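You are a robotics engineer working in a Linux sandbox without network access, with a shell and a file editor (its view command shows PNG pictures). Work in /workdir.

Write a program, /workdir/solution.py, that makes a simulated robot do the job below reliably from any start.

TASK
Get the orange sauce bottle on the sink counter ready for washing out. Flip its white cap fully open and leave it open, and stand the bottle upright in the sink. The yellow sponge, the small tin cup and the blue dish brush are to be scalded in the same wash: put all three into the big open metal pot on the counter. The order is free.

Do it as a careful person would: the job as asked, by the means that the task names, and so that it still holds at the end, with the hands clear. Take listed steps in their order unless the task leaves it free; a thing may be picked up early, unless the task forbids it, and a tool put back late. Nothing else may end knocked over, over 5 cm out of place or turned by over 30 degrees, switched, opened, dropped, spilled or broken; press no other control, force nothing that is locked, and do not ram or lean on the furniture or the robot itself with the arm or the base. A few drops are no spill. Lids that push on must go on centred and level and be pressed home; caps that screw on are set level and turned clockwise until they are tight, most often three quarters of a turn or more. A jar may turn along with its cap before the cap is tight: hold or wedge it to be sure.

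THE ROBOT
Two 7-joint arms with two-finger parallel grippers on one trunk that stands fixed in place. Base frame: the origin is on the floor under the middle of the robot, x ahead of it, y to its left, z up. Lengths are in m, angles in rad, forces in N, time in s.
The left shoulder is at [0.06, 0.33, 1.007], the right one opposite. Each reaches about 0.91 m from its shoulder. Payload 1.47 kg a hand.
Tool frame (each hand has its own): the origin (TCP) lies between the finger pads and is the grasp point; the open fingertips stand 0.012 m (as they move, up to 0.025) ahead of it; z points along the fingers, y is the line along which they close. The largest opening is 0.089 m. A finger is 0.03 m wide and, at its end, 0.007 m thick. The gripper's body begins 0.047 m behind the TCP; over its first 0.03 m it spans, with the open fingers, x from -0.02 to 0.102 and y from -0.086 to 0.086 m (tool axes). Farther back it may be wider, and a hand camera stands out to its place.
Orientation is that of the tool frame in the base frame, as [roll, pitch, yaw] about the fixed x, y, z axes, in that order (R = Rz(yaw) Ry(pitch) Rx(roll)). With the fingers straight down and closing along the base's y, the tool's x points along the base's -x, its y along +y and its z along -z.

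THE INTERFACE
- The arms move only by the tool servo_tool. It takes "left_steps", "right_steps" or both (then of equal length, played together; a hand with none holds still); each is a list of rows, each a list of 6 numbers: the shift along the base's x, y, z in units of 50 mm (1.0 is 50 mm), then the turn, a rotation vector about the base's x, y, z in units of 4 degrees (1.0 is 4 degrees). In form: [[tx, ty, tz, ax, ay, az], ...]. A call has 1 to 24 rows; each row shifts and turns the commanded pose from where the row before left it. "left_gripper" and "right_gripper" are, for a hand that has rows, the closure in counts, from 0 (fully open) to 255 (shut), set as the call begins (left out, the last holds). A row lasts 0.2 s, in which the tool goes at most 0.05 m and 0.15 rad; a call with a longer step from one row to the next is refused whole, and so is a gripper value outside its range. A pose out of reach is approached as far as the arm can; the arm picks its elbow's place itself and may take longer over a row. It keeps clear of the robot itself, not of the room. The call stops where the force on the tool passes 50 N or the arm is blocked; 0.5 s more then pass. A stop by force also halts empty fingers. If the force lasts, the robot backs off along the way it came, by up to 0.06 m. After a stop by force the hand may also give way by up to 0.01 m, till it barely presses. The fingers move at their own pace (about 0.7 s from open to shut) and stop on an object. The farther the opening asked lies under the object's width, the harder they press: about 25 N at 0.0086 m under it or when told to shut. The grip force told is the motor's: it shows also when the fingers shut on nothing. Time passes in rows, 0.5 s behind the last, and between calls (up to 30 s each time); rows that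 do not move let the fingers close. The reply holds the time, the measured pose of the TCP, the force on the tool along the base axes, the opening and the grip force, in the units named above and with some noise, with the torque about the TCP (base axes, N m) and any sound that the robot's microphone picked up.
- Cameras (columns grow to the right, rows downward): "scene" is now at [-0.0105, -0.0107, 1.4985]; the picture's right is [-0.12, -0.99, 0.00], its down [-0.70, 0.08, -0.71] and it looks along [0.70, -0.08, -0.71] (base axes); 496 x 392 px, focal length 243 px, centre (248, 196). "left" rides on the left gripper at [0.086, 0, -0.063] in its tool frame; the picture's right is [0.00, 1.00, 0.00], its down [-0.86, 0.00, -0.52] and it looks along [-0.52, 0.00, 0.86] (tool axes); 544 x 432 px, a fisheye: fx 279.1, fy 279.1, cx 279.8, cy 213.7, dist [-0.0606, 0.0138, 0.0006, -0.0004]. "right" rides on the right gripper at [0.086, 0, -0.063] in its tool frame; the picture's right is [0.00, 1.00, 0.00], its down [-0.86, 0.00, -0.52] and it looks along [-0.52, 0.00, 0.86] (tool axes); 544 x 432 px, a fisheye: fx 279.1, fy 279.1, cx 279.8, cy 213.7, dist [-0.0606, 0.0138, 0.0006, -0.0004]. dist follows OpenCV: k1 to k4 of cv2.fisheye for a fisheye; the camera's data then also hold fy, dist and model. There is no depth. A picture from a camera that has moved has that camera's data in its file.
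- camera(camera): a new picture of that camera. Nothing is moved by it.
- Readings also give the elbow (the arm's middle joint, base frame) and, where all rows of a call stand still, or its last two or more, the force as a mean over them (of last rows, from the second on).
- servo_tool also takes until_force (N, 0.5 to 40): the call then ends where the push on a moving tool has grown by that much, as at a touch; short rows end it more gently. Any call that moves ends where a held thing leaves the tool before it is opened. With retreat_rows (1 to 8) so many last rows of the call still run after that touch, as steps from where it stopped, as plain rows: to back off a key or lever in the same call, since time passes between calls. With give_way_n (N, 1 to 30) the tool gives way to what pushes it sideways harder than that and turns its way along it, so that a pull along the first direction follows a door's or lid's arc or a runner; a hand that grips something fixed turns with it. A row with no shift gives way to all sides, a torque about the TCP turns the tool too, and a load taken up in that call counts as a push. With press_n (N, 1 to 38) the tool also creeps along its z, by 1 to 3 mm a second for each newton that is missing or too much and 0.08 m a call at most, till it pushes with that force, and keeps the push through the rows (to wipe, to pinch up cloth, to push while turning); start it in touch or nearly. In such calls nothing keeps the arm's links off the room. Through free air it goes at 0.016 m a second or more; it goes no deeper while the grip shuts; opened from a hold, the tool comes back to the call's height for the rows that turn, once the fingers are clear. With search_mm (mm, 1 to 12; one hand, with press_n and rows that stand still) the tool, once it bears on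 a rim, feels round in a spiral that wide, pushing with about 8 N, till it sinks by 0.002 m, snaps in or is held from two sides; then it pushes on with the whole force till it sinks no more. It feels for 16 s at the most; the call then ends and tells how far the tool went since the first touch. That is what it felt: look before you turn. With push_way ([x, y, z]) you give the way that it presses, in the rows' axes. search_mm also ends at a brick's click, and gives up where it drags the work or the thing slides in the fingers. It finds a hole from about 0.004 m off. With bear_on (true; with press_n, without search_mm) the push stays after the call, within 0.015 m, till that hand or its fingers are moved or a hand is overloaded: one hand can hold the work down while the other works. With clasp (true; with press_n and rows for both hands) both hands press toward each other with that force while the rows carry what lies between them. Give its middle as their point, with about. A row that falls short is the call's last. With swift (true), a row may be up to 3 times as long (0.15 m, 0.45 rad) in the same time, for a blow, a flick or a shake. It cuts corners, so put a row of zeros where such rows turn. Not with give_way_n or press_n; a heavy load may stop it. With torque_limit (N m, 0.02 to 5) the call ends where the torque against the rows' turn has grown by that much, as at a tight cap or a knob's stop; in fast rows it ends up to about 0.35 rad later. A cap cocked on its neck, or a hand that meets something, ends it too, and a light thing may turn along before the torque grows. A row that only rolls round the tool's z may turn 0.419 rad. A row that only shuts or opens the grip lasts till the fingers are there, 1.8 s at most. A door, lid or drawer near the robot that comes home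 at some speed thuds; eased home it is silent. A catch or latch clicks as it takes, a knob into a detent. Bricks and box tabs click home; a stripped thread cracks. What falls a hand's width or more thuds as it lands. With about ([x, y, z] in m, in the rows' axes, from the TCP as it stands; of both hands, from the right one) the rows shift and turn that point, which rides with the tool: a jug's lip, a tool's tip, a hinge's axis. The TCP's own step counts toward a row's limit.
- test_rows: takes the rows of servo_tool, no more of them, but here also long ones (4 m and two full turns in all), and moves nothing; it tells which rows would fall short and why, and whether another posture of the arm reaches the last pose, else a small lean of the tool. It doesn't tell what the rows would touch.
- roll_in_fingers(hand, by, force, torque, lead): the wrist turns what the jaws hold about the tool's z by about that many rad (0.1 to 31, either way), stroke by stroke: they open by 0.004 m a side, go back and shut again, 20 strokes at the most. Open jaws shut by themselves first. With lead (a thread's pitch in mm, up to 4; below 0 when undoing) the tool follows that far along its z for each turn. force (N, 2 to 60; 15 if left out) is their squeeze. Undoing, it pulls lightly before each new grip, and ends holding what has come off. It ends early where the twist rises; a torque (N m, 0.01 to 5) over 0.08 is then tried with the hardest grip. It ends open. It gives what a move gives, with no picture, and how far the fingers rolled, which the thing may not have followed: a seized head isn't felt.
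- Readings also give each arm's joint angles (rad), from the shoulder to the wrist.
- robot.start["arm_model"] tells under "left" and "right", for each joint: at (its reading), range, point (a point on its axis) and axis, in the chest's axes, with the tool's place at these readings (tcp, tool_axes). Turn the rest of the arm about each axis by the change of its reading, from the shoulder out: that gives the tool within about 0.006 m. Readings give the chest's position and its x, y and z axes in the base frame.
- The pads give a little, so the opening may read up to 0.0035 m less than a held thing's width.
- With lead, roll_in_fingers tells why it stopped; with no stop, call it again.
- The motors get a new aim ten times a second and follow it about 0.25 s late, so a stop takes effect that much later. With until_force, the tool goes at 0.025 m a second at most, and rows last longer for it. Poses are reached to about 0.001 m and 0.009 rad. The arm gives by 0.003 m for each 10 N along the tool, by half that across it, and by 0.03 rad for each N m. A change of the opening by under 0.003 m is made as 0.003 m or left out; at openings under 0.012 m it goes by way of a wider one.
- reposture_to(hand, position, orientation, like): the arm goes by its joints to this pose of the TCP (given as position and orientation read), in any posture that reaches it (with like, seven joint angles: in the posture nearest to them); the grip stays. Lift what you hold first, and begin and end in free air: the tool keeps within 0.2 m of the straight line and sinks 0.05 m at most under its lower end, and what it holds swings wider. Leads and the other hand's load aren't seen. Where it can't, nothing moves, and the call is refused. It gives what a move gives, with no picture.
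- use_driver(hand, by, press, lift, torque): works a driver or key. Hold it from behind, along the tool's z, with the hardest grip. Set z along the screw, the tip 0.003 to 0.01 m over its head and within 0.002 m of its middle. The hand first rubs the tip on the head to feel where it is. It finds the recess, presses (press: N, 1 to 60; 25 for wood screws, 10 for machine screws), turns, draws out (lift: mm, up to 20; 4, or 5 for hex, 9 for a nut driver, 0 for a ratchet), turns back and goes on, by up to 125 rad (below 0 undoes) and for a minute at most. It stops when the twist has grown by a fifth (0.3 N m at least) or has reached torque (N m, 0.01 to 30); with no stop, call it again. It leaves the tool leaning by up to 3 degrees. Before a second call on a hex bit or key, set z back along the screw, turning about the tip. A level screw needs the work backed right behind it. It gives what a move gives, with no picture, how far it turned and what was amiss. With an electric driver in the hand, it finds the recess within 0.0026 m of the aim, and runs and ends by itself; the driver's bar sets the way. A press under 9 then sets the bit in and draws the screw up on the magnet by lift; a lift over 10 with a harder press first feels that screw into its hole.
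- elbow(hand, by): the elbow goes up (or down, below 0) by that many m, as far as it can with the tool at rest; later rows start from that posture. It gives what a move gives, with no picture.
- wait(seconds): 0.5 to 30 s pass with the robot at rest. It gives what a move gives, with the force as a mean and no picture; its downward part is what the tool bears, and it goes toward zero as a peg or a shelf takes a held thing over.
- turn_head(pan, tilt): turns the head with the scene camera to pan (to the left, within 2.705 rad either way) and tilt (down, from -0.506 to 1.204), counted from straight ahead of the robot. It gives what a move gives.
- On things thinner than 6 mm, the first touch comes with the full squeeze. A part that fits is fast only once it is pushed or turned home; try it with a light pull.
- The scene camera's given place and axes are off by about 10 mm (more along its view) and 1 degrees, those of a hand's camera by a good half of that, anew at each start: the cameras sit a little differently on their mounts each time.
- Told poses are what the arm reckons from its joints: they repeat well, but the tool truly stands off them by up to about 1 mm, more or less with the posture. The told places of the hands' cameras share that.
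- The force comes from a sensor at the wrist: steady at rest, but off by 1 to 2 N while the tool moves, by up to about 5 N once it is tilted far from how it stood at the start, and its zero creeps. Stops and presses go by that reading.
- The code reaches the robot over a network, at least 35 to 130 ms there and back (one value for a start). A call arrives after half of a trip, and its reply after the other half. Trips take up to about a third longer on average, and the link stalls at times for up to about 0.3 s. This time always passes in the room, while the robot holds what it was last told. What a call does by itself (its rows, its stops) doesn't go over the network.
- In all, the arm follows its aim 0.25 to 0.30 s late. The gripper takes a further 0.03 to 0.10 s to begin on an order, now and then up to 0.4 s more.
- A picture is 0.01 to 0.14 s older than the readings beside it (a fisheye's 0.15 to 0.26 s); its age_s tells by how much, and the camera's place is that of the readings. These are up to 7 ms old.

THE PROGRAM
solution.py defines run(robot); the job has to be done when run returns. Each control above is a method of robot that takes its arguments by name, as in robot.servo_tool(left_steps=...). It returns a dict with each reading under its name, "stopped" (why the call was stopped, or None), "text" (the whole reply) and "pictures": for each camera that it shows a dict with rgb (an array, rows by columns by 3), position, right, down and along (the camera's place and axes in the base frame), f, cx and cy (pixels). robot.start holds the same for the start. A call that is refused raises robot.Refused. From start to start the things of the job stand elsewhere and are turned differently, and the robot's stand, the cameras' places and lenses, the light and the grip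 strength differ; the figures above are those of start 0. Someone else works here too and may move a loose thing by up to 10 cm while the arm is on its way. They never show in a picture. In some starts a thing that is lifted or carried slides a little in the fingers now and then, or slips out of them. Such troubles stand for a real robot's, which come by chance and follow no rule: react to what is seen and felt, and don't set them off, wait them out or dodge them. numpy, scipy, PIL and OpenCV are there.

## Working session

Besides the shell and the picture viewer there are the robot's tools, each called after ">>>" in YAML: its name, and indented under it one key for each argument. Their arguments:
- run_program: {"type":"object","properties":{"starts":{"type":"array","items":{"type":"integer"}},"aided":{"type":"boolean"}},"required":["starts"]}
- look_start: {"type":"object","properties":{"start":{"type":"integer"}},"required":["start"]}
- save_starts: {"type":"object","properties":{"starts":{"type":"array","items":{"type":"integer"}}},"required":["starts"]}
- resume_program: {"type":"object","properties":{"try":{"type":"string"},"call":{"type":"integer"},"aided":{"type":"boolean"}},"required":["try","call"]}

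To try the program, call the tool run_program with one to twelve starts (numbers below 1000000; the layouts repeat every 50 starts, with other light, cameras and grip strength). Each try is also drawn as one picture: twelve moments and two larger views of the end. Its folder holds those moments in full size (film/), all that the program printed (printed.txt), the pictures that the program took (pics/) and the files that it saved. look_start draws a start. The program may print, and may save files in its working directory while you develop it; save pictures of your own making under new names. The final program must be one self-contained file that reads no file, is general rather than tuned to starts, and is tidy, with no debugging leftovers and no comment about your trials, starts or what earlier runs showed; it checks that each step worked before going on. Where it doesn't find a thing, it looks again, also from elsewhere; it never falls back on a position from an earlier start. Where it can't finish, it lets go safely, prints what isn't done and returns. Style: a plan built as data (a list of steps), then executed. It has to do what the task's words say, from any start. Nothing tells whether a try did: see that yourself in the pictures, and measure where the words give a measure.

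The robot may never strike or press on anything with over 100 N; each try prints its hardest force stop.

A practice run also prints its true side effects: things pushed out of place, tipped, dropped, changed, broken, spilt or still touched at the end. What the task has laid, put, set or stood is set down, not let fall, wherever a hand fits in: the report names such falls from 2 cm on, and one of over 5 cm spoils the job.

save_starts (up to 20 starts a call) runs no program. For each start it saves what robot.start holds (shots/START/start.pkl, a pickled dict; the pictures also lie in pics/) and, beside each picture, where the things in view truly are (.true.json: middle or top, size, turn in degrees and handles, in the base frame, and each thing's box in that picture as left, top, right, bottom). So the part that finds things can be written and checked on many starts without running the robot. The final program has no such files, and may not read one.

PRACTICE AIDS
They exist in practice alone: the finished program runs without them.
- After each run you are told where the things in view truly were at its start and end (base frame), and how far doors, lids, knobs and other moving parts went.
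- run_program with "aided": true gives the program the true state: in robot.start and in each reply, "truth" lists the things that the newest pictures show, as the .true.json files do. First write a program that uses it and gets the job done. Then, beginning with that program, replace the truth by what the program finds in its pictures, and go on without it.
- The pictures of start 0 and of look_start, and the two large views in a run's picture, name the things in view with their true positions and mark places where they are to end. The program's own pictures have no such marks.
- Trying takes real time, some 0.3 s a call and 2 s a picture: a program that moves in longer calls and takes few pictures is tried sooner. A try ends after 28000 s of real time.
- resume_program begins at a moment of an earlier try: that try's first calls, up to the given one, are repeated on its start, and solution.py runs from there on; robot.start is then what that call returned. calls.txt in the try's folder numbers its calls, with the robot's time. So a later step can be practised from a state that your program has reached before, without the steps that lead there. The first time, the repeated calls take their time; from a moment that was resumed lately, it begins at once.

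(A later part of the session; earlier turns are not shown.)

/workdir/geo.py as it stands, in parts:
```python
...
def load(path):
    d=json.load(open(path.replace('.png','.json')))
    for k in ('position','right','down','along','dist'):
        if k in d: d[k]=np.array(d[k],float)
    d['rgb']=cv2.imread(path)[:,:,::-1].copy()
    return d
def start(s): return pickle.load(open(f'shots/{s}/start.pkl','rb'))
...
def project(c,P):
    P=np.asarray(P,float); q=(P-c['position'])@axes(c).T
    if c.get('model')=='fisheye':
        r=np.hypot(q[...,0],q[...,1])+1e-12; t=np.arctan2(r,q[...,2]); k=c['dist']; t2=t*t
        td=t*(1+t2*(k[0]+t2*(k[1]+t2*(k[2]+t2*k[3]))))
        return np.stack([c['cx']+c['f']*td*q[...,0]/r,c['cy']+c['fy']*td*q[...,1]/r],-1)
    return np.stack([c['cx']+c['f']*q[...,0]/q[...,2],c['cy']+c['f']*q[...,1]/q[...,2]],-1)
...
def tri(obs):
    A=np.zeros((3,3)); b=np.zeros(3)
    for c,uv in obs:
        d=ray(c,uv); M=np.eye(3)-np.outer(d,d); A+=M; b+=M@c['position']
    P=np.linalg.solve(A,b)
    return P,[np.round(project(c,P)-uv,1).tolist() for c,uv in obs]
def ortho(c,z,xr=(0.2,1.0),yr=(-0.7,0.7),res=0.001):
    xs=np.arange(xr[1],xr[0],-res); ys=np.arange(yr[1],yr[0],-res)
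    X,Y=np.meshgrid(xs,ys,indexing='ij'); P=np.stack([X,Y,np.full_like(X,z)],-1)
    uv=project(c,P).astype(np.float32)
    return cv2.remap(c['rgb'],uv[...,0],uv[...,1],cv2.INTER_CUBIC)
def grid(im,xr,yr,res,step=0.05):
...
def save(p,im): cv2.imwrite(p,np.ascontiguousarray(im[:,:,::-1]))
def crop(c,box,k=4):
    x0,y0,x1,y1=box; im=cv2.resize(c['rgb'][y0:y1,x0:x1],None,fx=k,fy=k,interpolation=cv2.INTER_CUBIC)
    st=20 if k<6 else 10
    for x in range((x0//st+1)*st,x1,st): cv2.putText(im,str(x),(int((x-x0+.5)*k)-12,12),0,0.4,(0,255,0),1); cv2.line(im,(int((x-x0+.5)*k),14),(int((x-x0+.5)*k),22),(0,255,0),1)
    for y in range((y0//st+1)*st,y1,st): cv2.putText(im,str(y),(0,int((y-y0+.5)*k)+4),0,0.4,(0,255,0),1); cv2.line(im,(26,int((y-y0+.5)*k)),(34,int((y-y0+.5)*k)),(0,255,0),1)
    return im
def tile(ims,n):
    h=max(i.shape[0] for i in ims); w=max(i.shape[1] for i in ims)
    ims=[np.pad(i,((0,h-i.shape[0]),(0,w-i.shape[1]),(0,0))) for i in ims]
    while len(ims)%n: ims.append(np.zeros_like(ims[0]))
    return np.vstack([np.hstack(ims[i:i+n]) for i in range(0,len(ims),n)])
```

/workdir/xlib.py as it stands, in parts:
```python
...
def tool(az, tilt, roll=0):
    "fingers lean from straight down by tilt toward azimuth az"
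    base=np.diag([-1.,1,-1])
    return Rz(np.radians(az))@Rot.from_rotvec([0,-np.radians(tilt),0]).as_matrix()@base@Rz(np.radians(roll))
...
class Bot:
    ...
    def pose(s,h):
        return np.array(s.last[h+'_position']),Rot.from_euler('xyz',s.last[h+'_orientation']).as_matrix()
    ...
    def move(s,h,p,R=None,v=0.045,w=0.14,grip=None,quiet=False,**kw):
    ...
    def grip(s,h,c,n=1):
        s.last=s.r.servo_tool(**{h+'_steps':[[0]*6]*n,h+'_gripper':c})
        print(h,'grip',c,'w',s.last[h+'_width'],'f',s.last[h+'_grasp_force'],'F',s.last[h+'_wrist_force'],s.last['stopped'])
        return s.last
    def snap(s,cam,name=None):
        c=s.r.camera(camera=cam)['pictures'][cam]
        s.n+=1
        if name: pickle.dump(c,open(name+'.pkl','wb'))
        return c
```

View /workdir/tmp/a.png

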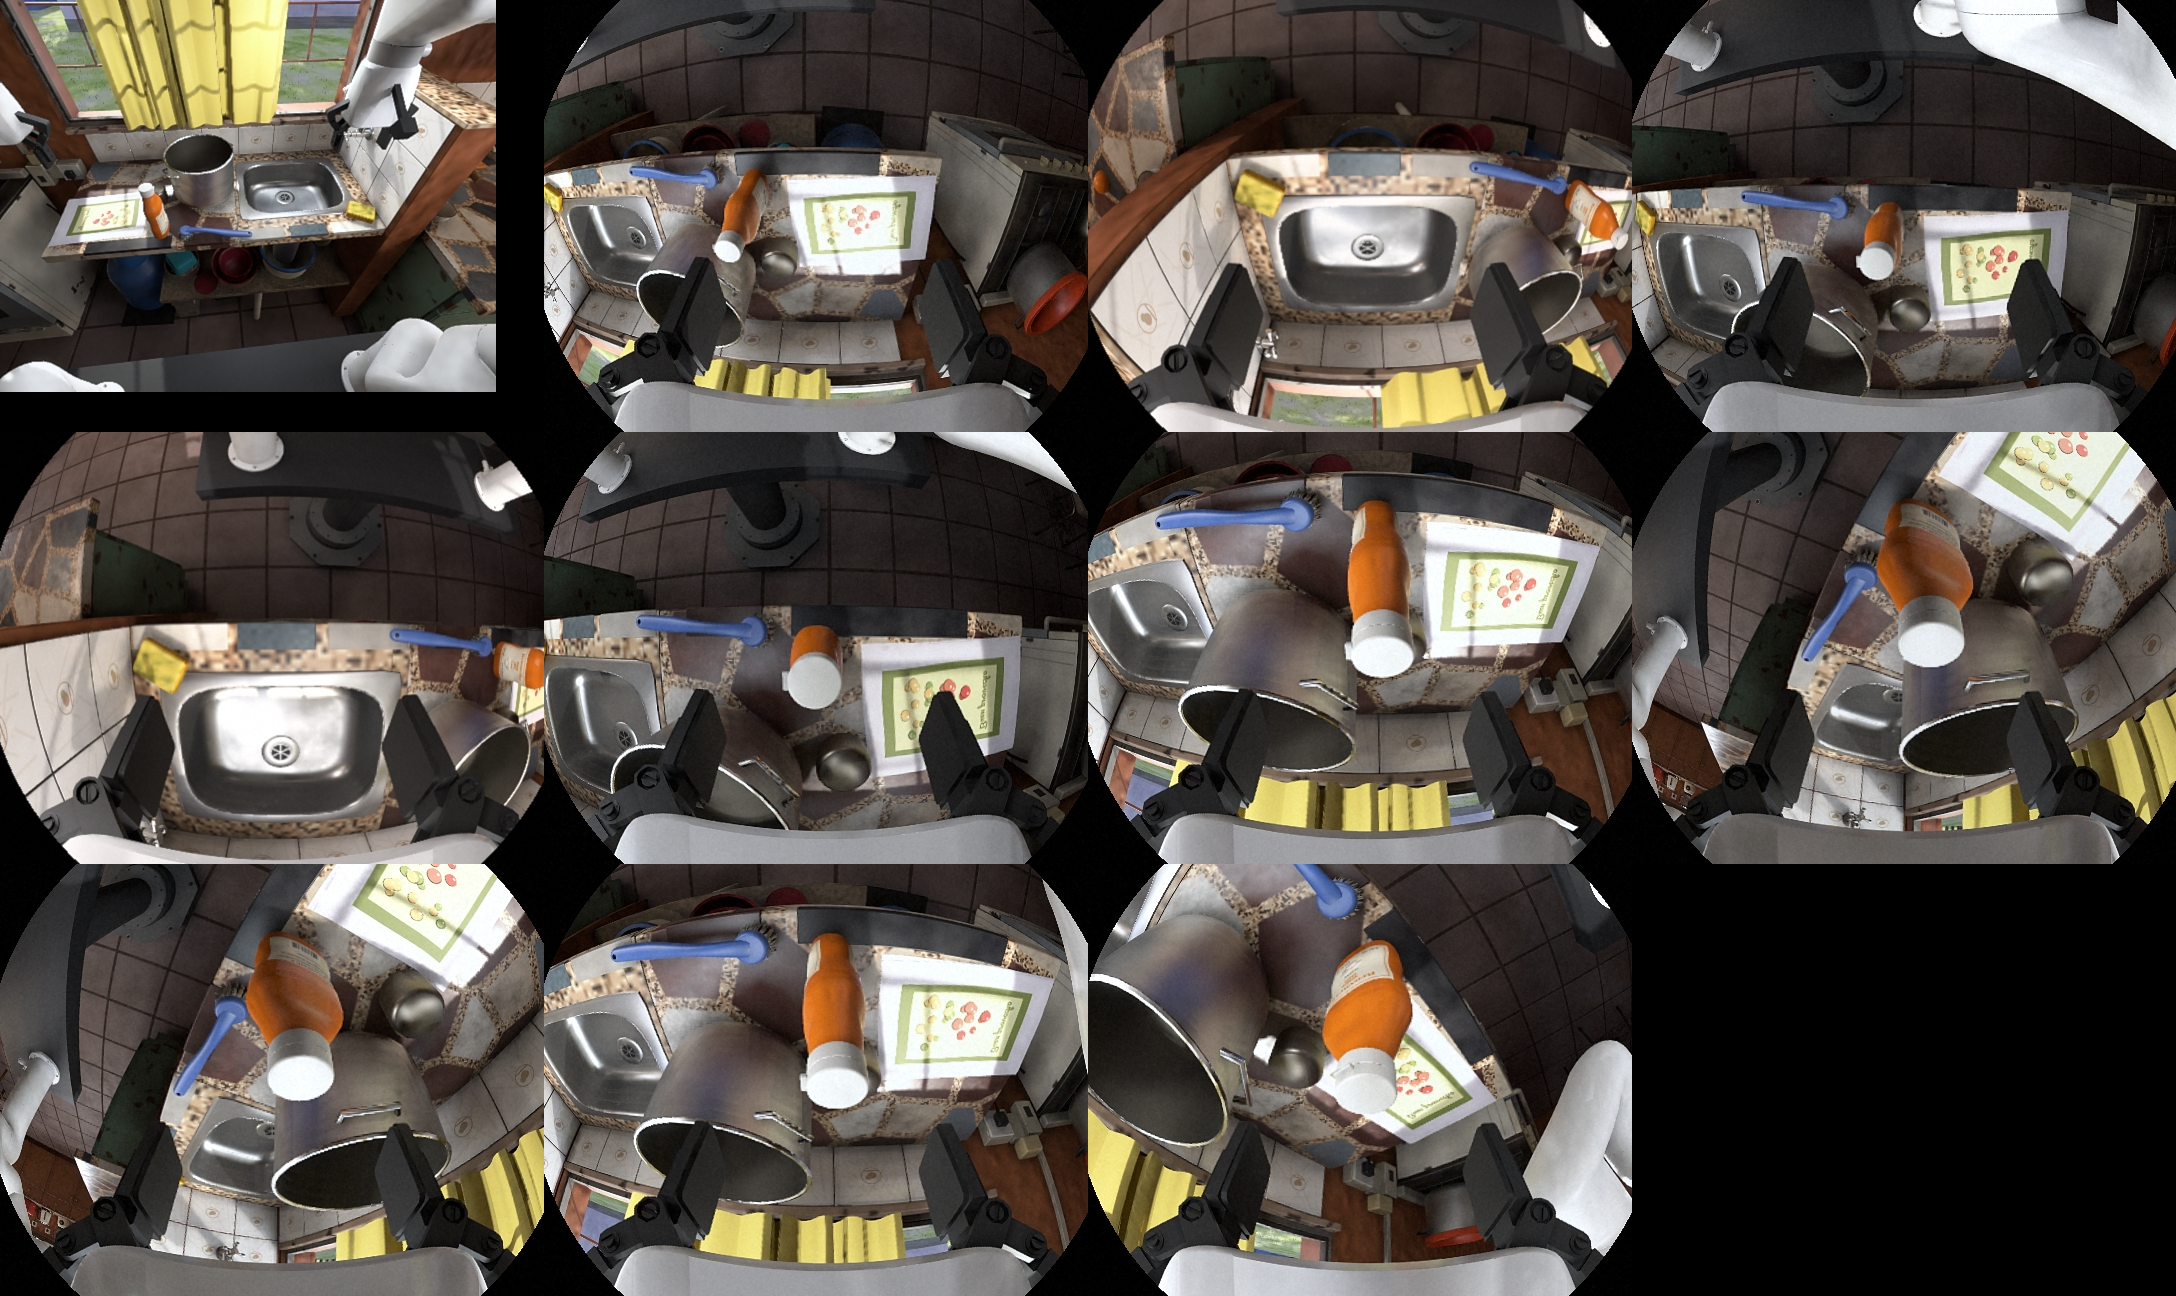

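```bash
cd /workdir; python3 -c "
from geo import *
D='runs/004_start0/'
ld=lambda n: pickle.load(open(D+n+'.pkl','rb'))
ims=[]
for n in 'c0 c1 c2 c3 c4 c5'.split():
    c=ld(n); u,v=project(c,[0.522,0.22,1.025]).astype(int)
    ims.append(crop(c,(u-55,v-60,u+65,v+55),5))
save('tmp/a.png',tile(ims,3))
"
```

```text
(no output)
```

View /workdir/tmp/a.png

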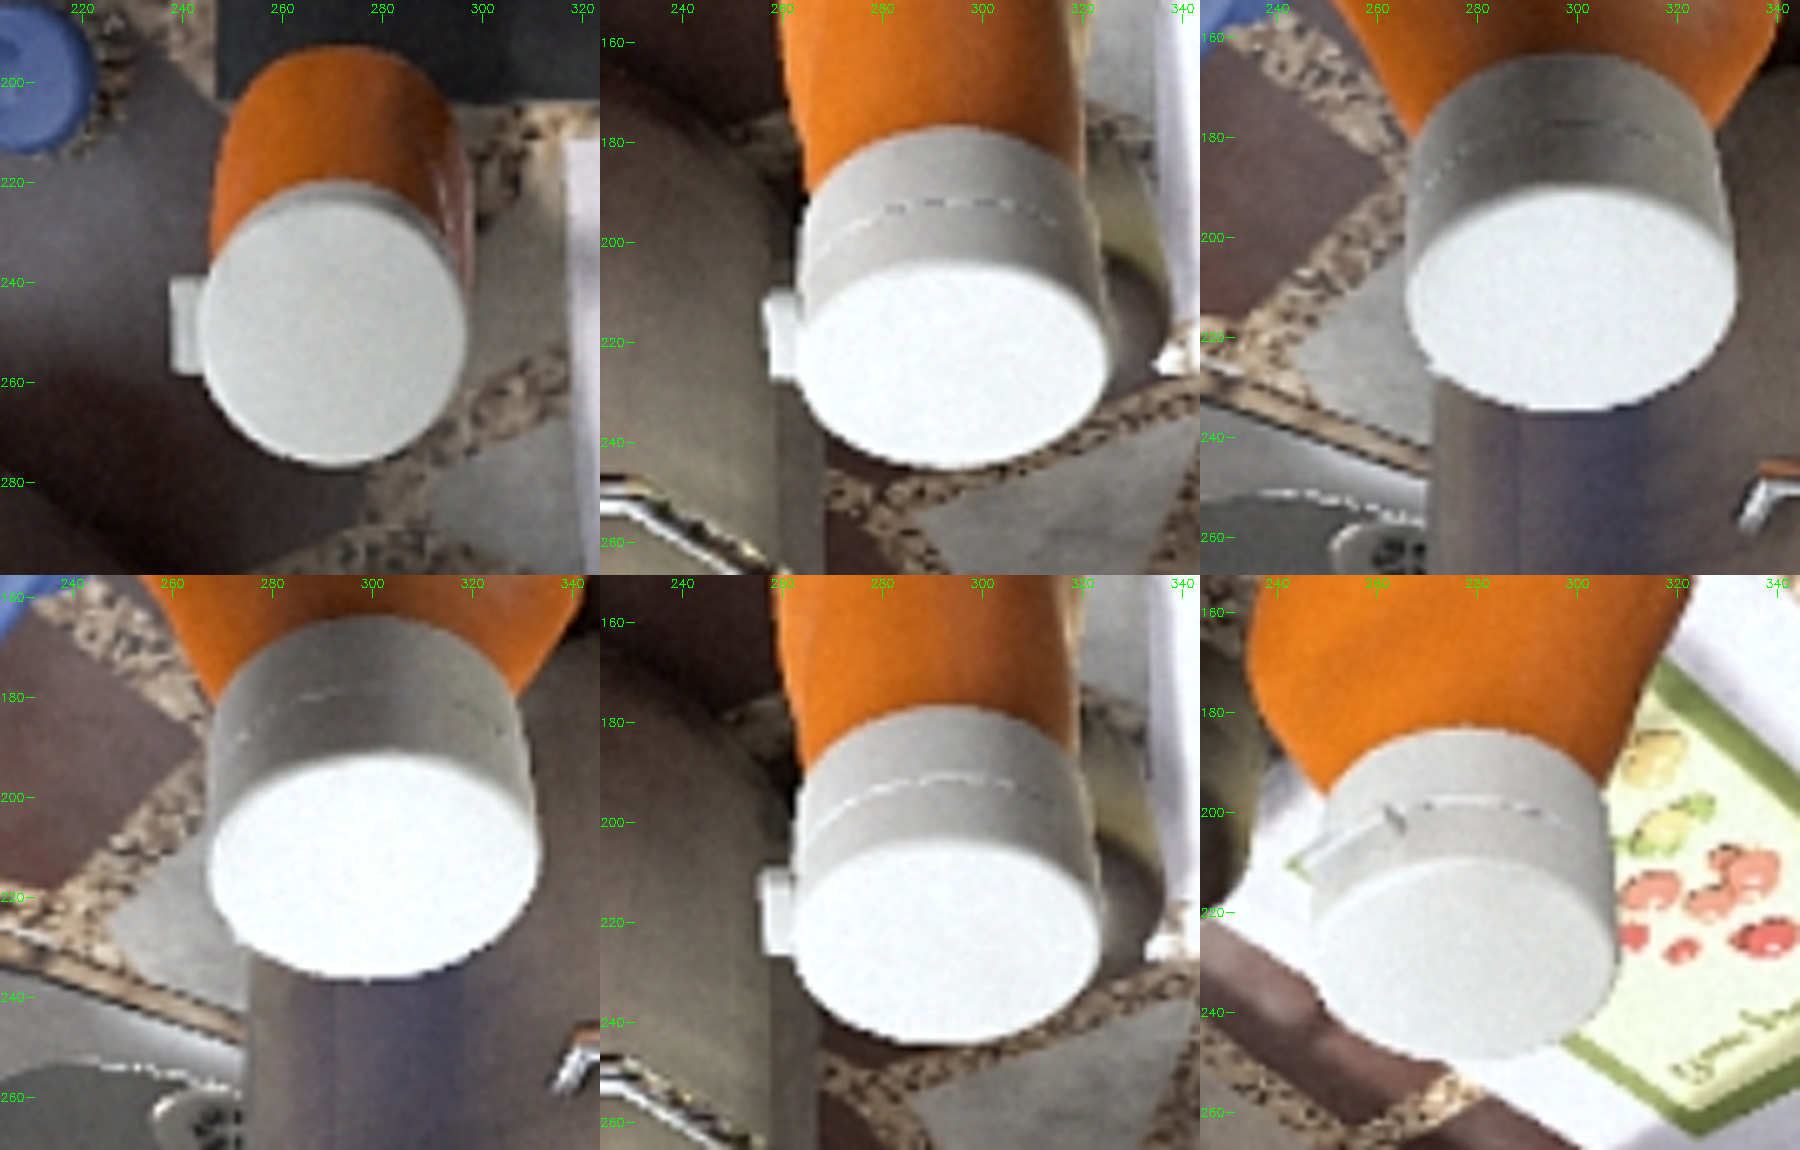

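```bash
cd /workdir; python3 -c "
from geo import *
D='runs/004_start0/'
ld=lambda n: pickle.load(open(D+n+'.pkl','rb'))
print('cap',tri([(ld('c0'),(269.5,250)),(ld('c1'),(294.5,224.5)),(ld('c2'),(298.5,212)),(ld('c3'),(300,213.5)),(ld('c4'),(293,224)),(ld('c5'),(277.5,229))]))
xr=(0.35,1.05);yr=(-0.7,0.7)
a=grid(ortho(ld('r1'),0.83,xr,yr),xr,yr,0.001); b=grid(ortho(ld('l1'),0.83,xr,yr),xr,yr,0.001)
save('tmp/a.png',np.vstack([a,b]))
save('tmp/b.png',tile([crop(ld('r1'),(100,160,544,420),3),crop(ld('r0'),(100,110,544,370),3)],1))
"
```

```text
cap (array([0.52906164, 0.22841978, 1.02777672]), [[1.5, 4.4], [-1.2, -1.1], [-0.4, 0.7], [-1.5, 1.7], [-0.1, -1.7], [3.2, -0.4]])
```

View /workdir/tmp/a.png

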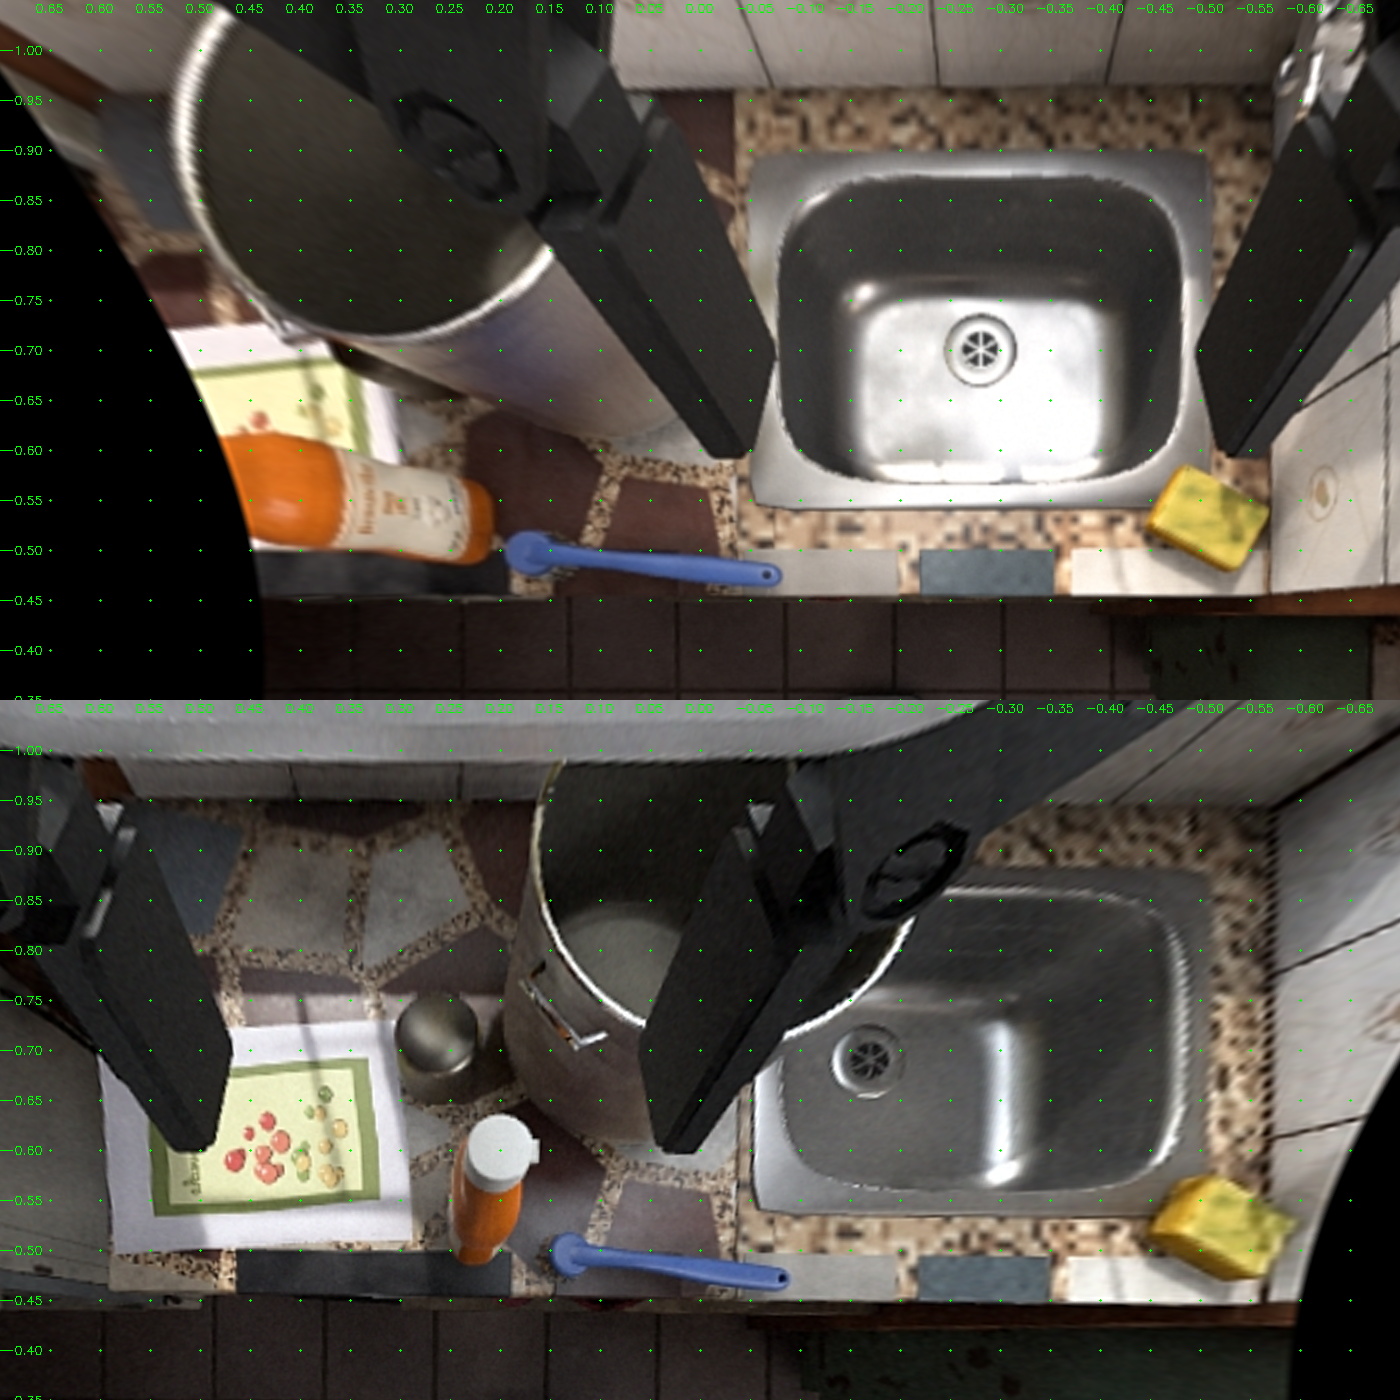

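View /workdir/tmp/b.png

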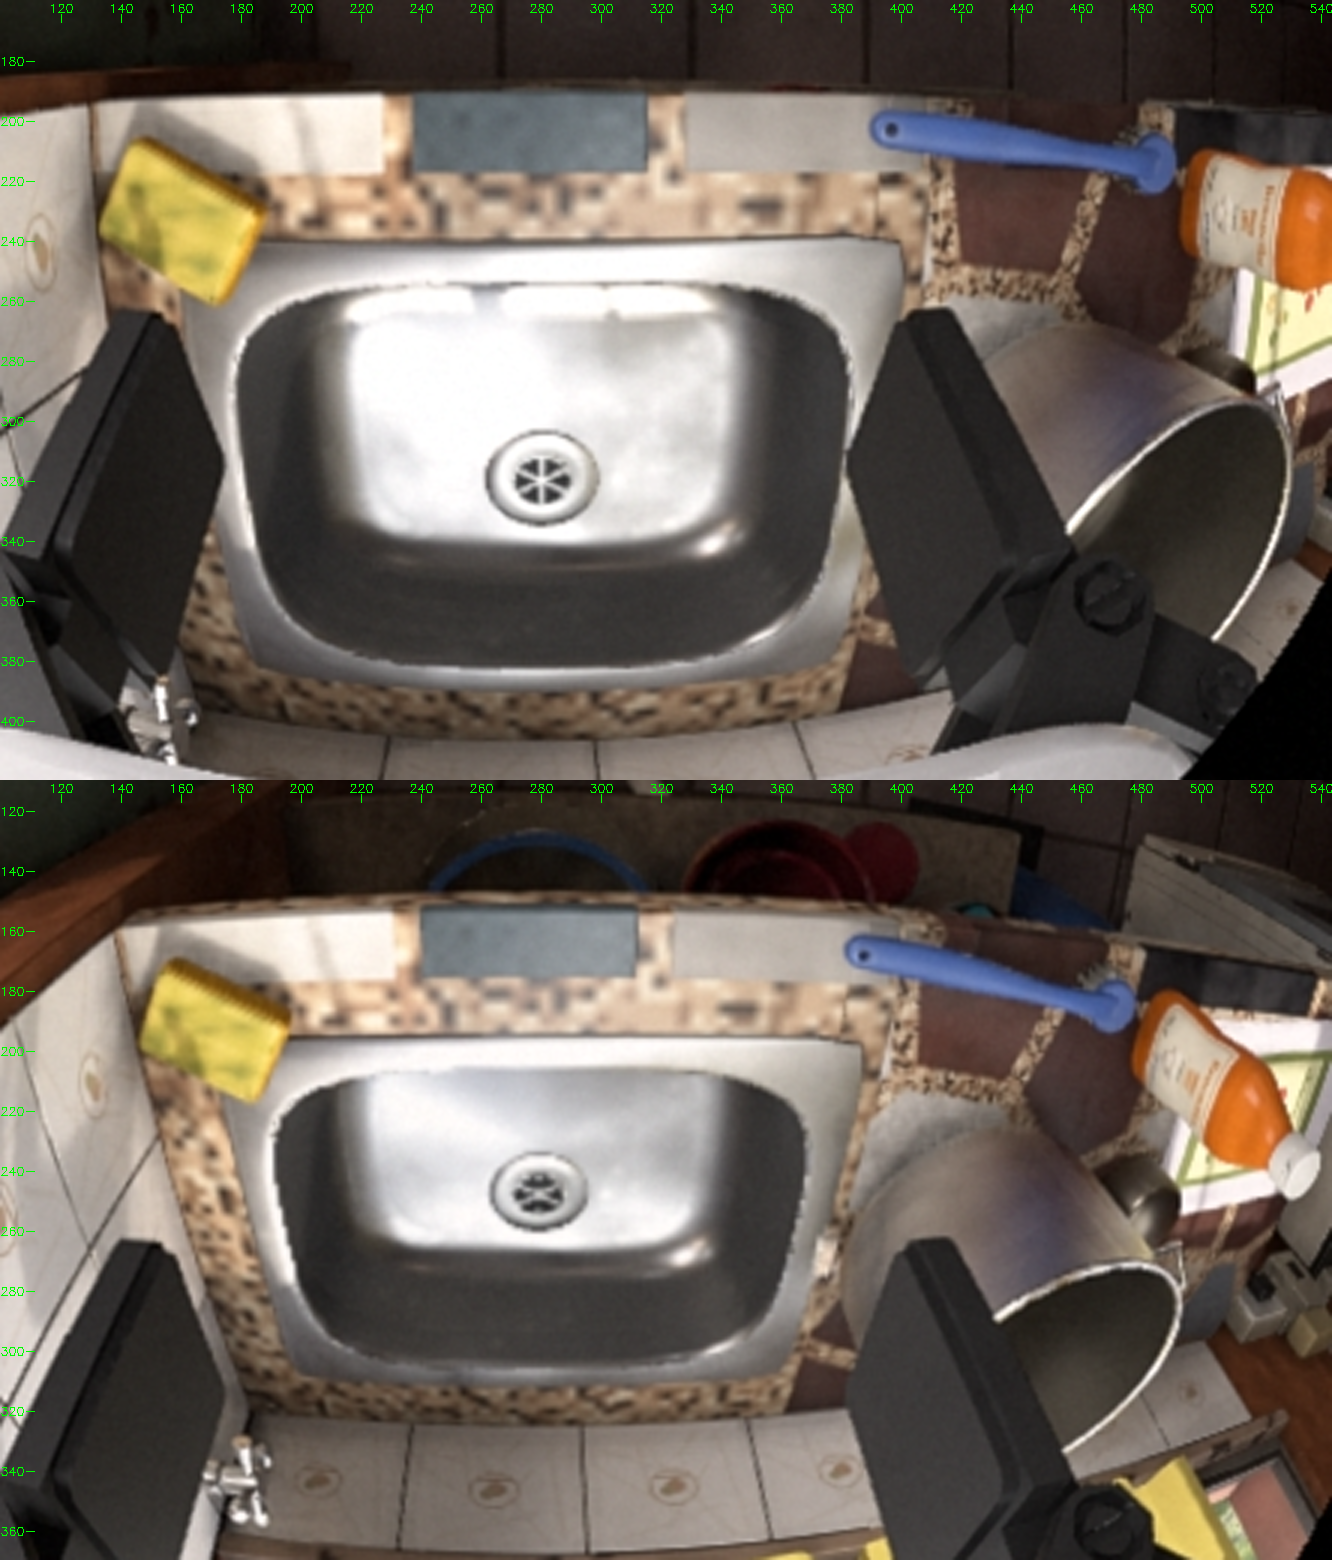

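```bash
cd /workdir; python3 -c "
from geo import *
xr=(0.3,1.05);yr=(-0.75,0.7)
ims=[]
for s in range(20):
    im=grid(ortho(start(s)['pictures']['scene'],0.83,xr,yr,0.0025),xr,yr,0.0025,0.1)
    cv2.putText(im,str(s),(500,280),0,0.9,(255,0,0),2); ims.append(im)
save('tmp/a.png',tile(ims[:12],3)); save('tmp/b.png',tile(ims[12:],3))
"
```

```text
(no output)
```

View /workdir/tmp/a.png

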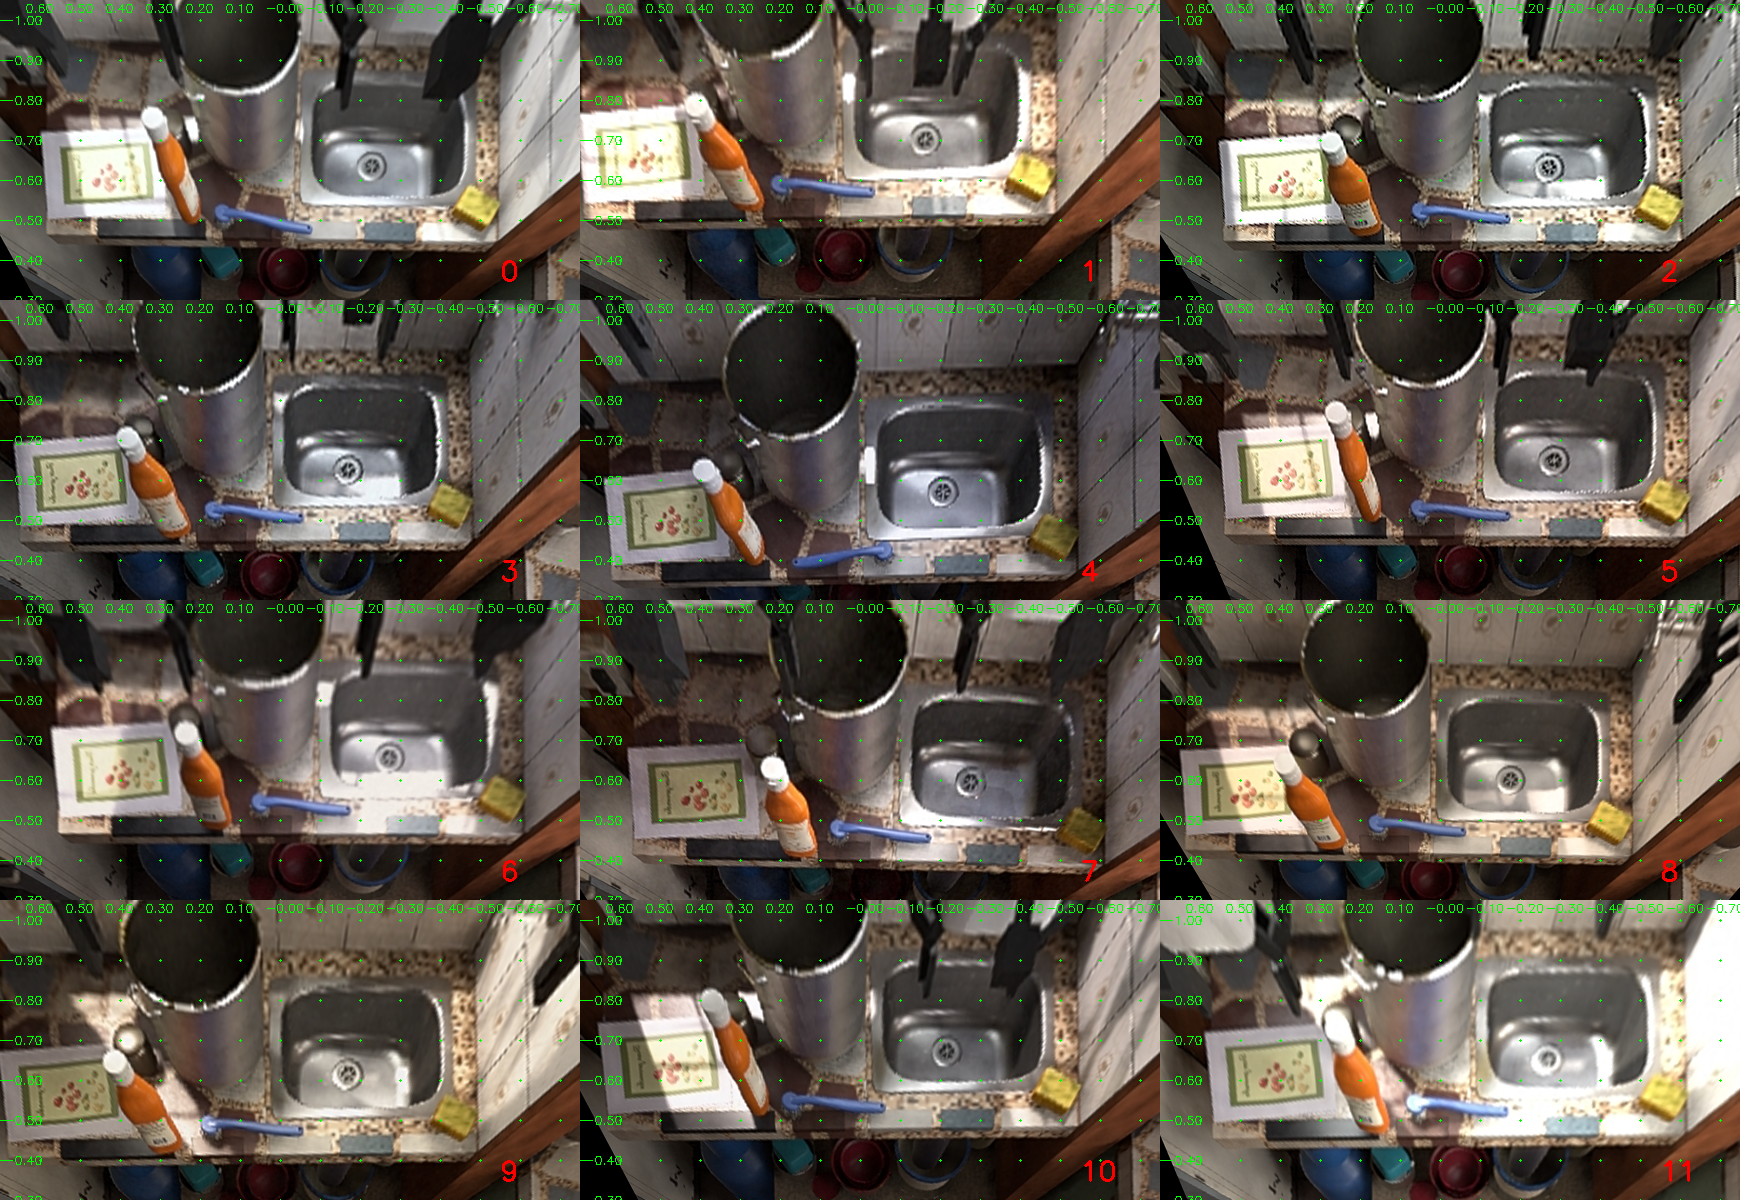

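View /workdir/tmp/b.png

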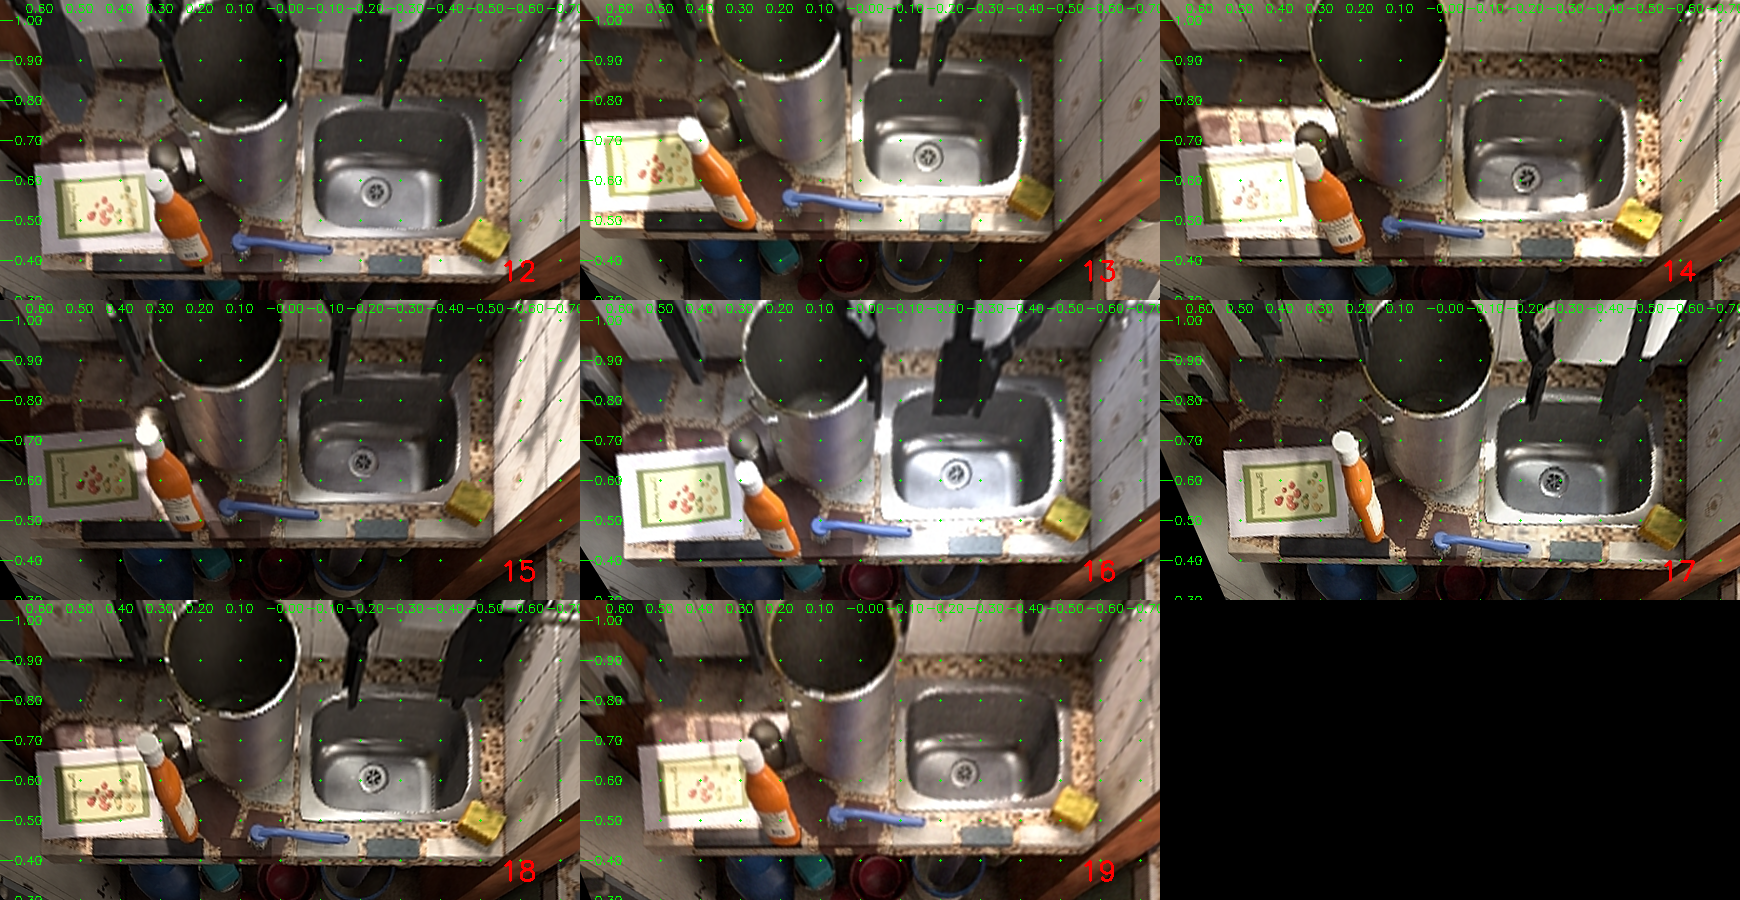

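```bash
cd /workdir; cat > kin.py <<'EOF'
import numpy as np, pickle
from scipy.spatial.transform import Rotation as Rot
from scipy.optimize import least_squares
M=pickle.load(open('/workdir/shots/0/start.pkl','rb'))['arm_model']; CH=np.array([0,0,1.007])
def rod(a,t):
    K=np.array([[0,-a[2],a[1]],[a[2],0,-a[0]],[-a[1],a[0],0]]); return np.eye(3)+np.sin(t)*K+(1-np.cos(t))*K@K
def fk(h,q):
    m=M[h]; R=np.eye(3); t=np.zeros(3); pts=[];axs=[]
    for i in range(7):
        p=np.array(m['point'][i]); a=np.array(m['axis'][i]); a=a/np.linalg.norm(a)
        pts.append(R@p+t+CH); axs.append(R@a)
        Ri=rod(a,q[i]-m['at'][i]); t=t+R@(p-Ri@p); R=R@Ri
    return R@np.array(m['tcp'])+t+CH, R@np.array(m['tool_axes']).T, np.array(pts), np.array(axs)
def ik(h,p,R,q0,w=0.002):
    rg=np.array(M[h]['range'])
    def f(q):
        P,Q,_,_=fk(h,q); return np.r_[P-p,0.3*Rot.from_matrix(Q@R.T).as_rotvec(),w*(q-q0)]
    s=least_squares(f,np.clip(q0,rg[:,0]+.03,rg[:,1]-.03),bounds=(rg[:,0]+.02,rg[:,1]-.02))
    return s.x,np.linalg.norm(s.fun[:6])
EOF
python3 -c "
from kin import *
from xlib import *
print(fk('left',[2.723, -1.475, -0.675, 1.693, -1.649, 2.587, -1.112]))
for h in ('left','right'):
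  p,R,pts,ax=fk(h,M[h]['at']); print(h,np.linalg.norm(np.diff(pts,axis=0),axis=1), R.T@(pts[4]-p),R.T@(pts[6]-p))
"
cat > x1.py <<'EOF'
def run(robot):
    b=Bot(robot)
    b.move('right',[0.38,-0.28,1.25],tool(0,0))
    b.move('left',[0.62,0.28,1.12],tool(0,0)); b.snap('left','a0')
    b.move('left',[0.70,0.30,1.05],tool(0,0)); b.snap('left','a1')
    b.move('left',[0.69,0.34,0.97],tool(0,5)); b.snap('left','a2')
    b.move('left',[0.66,0.30,1.09],tool(0,5))
    b.move('left',[0.68,0.11,1.08],tool(0,5)); b.snap('left','a3')
    b.move('left',[0.72,0.09,1.05],tool(-15,12)); b.snap('left','a4')
    b.move('left',[0.55,0.06,1.10],tool(0,0)); b.snap('left','a5')
    b.move('left',[0.47,0.04,0.95],tool(0,0)); b.snap('left','a6')
    b.move('left',[0.40,0.04,0.92],tool(0,20)); b.snap('left','a7')
    b.move('left',[0.40,0.10,1.08],tool(0,0))
    b.move('right',[0.36,-0.15,1.15],tool(80,55)); b.snap('right','h0'); b.snap('scene','h0s'); pickle.dump(b.pose('left'),open('h0p.pkl','wb'))
    b.grip('left',255); b.snap('right','h1'); b.snap('left','h1l'); b.snap('scene','h1s')
    b.move('left',[0.40,0.10,1.08],tool(80,0)); b.snap('right','h2'); pickle.dump(b.pose('left'),open('h2p.pkl','wb'))
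    b.grip('left',128); b.snap('right','h3')
    b.grip('left',0); b.snap('right','h4')
EOF
cat xlib.py x1.py > solution.py
```

```text
(array([0.50677967, 0.20218456, 1.10396739]), array([[-0.61719701, -0.76805718,  0.17075945],
       [-0.74128123,  0.6403786 ,  0.20104604],
       [-0.26376626, -0.00249533, -0.96458387]]), array([[0.06      , 0.33      , 1.007     ],
       [0.06      , 0.33      , 1.007     ],
       [0.32644515, 0.44852911, 1.03498804],
       [0.33622401, 0.41696747, 1.07573245],
       [0.43311502, 0.22106658, 1.35068013],
       [0.43311502, 0.22106658, 1.35068013],
       [0.48119152, 0.17201846, 1.24845028]]), array([[ 0.        ,  0.        , -1.        ],
       [ 0.40640456, -0.91369324,  0.        ],
       [-0.90953815, -0.40448203, -0.09557532],
       [ 0.37184467, -0.68902538, -0.6220736 ],
       [-0.0735787 ,  0.64619244, -0.75961931],
       [ 0.89353727,  0.3809635 ,  0.23760883],
       [-0.17075942, -0.20104601,  0.9645837 ]]))
left [0.         0.29295989 0.05245827 0.3512282  0.         0.12315848] [ 0.05715404  0.0500322  -0.2467579 ] [ 4.4780000e-05 -2.5100000e-05 -1.4980005e-01]
right [0.         0.29298488 0.05255331 0.35115424 0.         0.12316899] [ 0.05632975 -0.05086713 -0.24675888] [-8.5030000e-05 -4.8700000e-06 -1.4980008e-01]
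```

>>> run_program:
  starts: [0]

```text
start 0: the program ran to its end; ended at 33 s after 32 calls; force stops 0; side effects: none; picture: runs/005_start0/film.png
truly, at the start (base frame, m): 
truly, at the end (base frame, m): 
right move [ 0.38 -0.28  1.25] err [-0.0004  0.     -0.0001] rot 0.1 F [-0.2, 0.4, 0.1] w 0.0888 stop None q [0.62, -0.349, -0.312, 1.525, -0.112, 1.948, -2.859]
left move [0.62 0.28 1.12] err [-0.0006 -0.0014  0.0014] rot 0.1 F [0.0, 0.0, -0.2] w 0.0888 stop None q [0.12, 0.354, -0.038, 1.138, 0.014, 1.651, -3.06]
left move [0.7  0.3  1.05] err [0.0004 0.0009 0.0001] rot 0.1 F [-0.1, -0.1, 0.0] w 0.0888 stop None q [-0.01, 0.698, 0.119, 0.812, -0.077, 1.635, -3.067]
left move [0.69 0.34 0.97] err [ 0.0007  0.0002 -0.0014] rot 0.1 F [-0.3, -0.1, 0.2] w 0.0888 stop None q [-0.251, 0.506, 0.316, 1.398, -0.166, 1.175, -3.065]
left move [0.66 0.3  1.09] err [ 0.0002 -0.0001 -0.0003] rot 0.4 F [-0.3, 0.1, 0.1] w 0.0888 stop None q [-0.195, 0.405, 0.351, 1.204, -0.148, 1.468, -3.005]
left move [0.68 0.11 1.08] err [-0.0004  0.0007  0.0007] rot 0.2 F [-0.2, 0.1, 0.0] w 0.0888 stop None q [0.213, 0.768, 0.368, 0.646, -0.291, 1.681, -2.712]
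left move [0.72 0.09 1.05] err [0.     0.0006 0.0006] rot 0.3 F [-0.3, -0.5, 0.0] w 0.0888 stop None q [0.176, 0.773, 0.41, 0.782, -0.33, 1.422, -2.937]
left move [0.55 0.06 1.1 ] err [-0.0001 -0.0013 -0.0009] rot 0.1 F [-0.2, 0.1, 0.0] w 0.0888 stop None q [0.155, 0.346, 0.468, 1.253, -0.152, 1.578, -2.545]
left move [0.47 0.04 0.95] err [ 0.0006 -0.0003  0.0008] rot 0.1 F [-0.1, 0.0, 0.1] w 0.0888 stop None q [0.134, 0.141, 0.504, 1.939, -0.077, 1.079, -2.471]
left move [0.4  0.04 0.92] err [-0.0004  0.0009  0.0002] rot 0.3 F [-0.4, -0.3, 0.0] w 0.0888 stop None q [0.188, -0.202, 0.588, 2.459, -0.229, 0.609, -2.185]
left move [0.4  0.1  1.08] err [ 0.0004 -0.0003 -0.001 ] rot 0.4 F [0.3, 0.0, -0.6] w 0.0888 stop None q [0.229, -0.241, 0.318, 1.957, 0.077, 1.417, -2.62]
right move [ 0.36 -0.15  1.15] err [0.0001 0.002  0.0014] rot 0.3 F [0.3, 0.3, 0.0] w 0.0888 stop None q [2.229, -2.019, -0.531, 2.403, -1.129, 1.623, -3.063]
left grip 255 w 0.0 f 19.5 F [-0.2, 0.0, 0.1] None
left move [0.4  0.1  1.08] err [-0.0003 -0.0004 -0.0002] rot 0.5 F [-0.1, 0.2, -0.2] w 0.0 stop None q [0.091, -0.264, 0.438, 1.963, 0.106, 1.412, -1.241]
left grip 128 w 0.0444 f 0.0 F [-0.1, 0.0, -0.1] None
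left grip 0 w 0.0888 f 0.0 F [0.0, 0.0, 0.0] None
```

```bash
cd /workdir; python3 -c "
from geo import *
D='runs/005_start0/'
ld=lambda n: pickle.load(open(D+n+'.pkl','rb'))
save('tmp/a.png',tile([ld(n)['rgb'] for n in 'a0 a1 a2 a3 a4 a5 a6 a7 h1l'.split()],3))
save('tmp/b.png',tile([ld(n)['rgb'] for n in 'h0 h1 h2 h3 h4 h0s'.split()],3))
"
```

```text
(no output)
```

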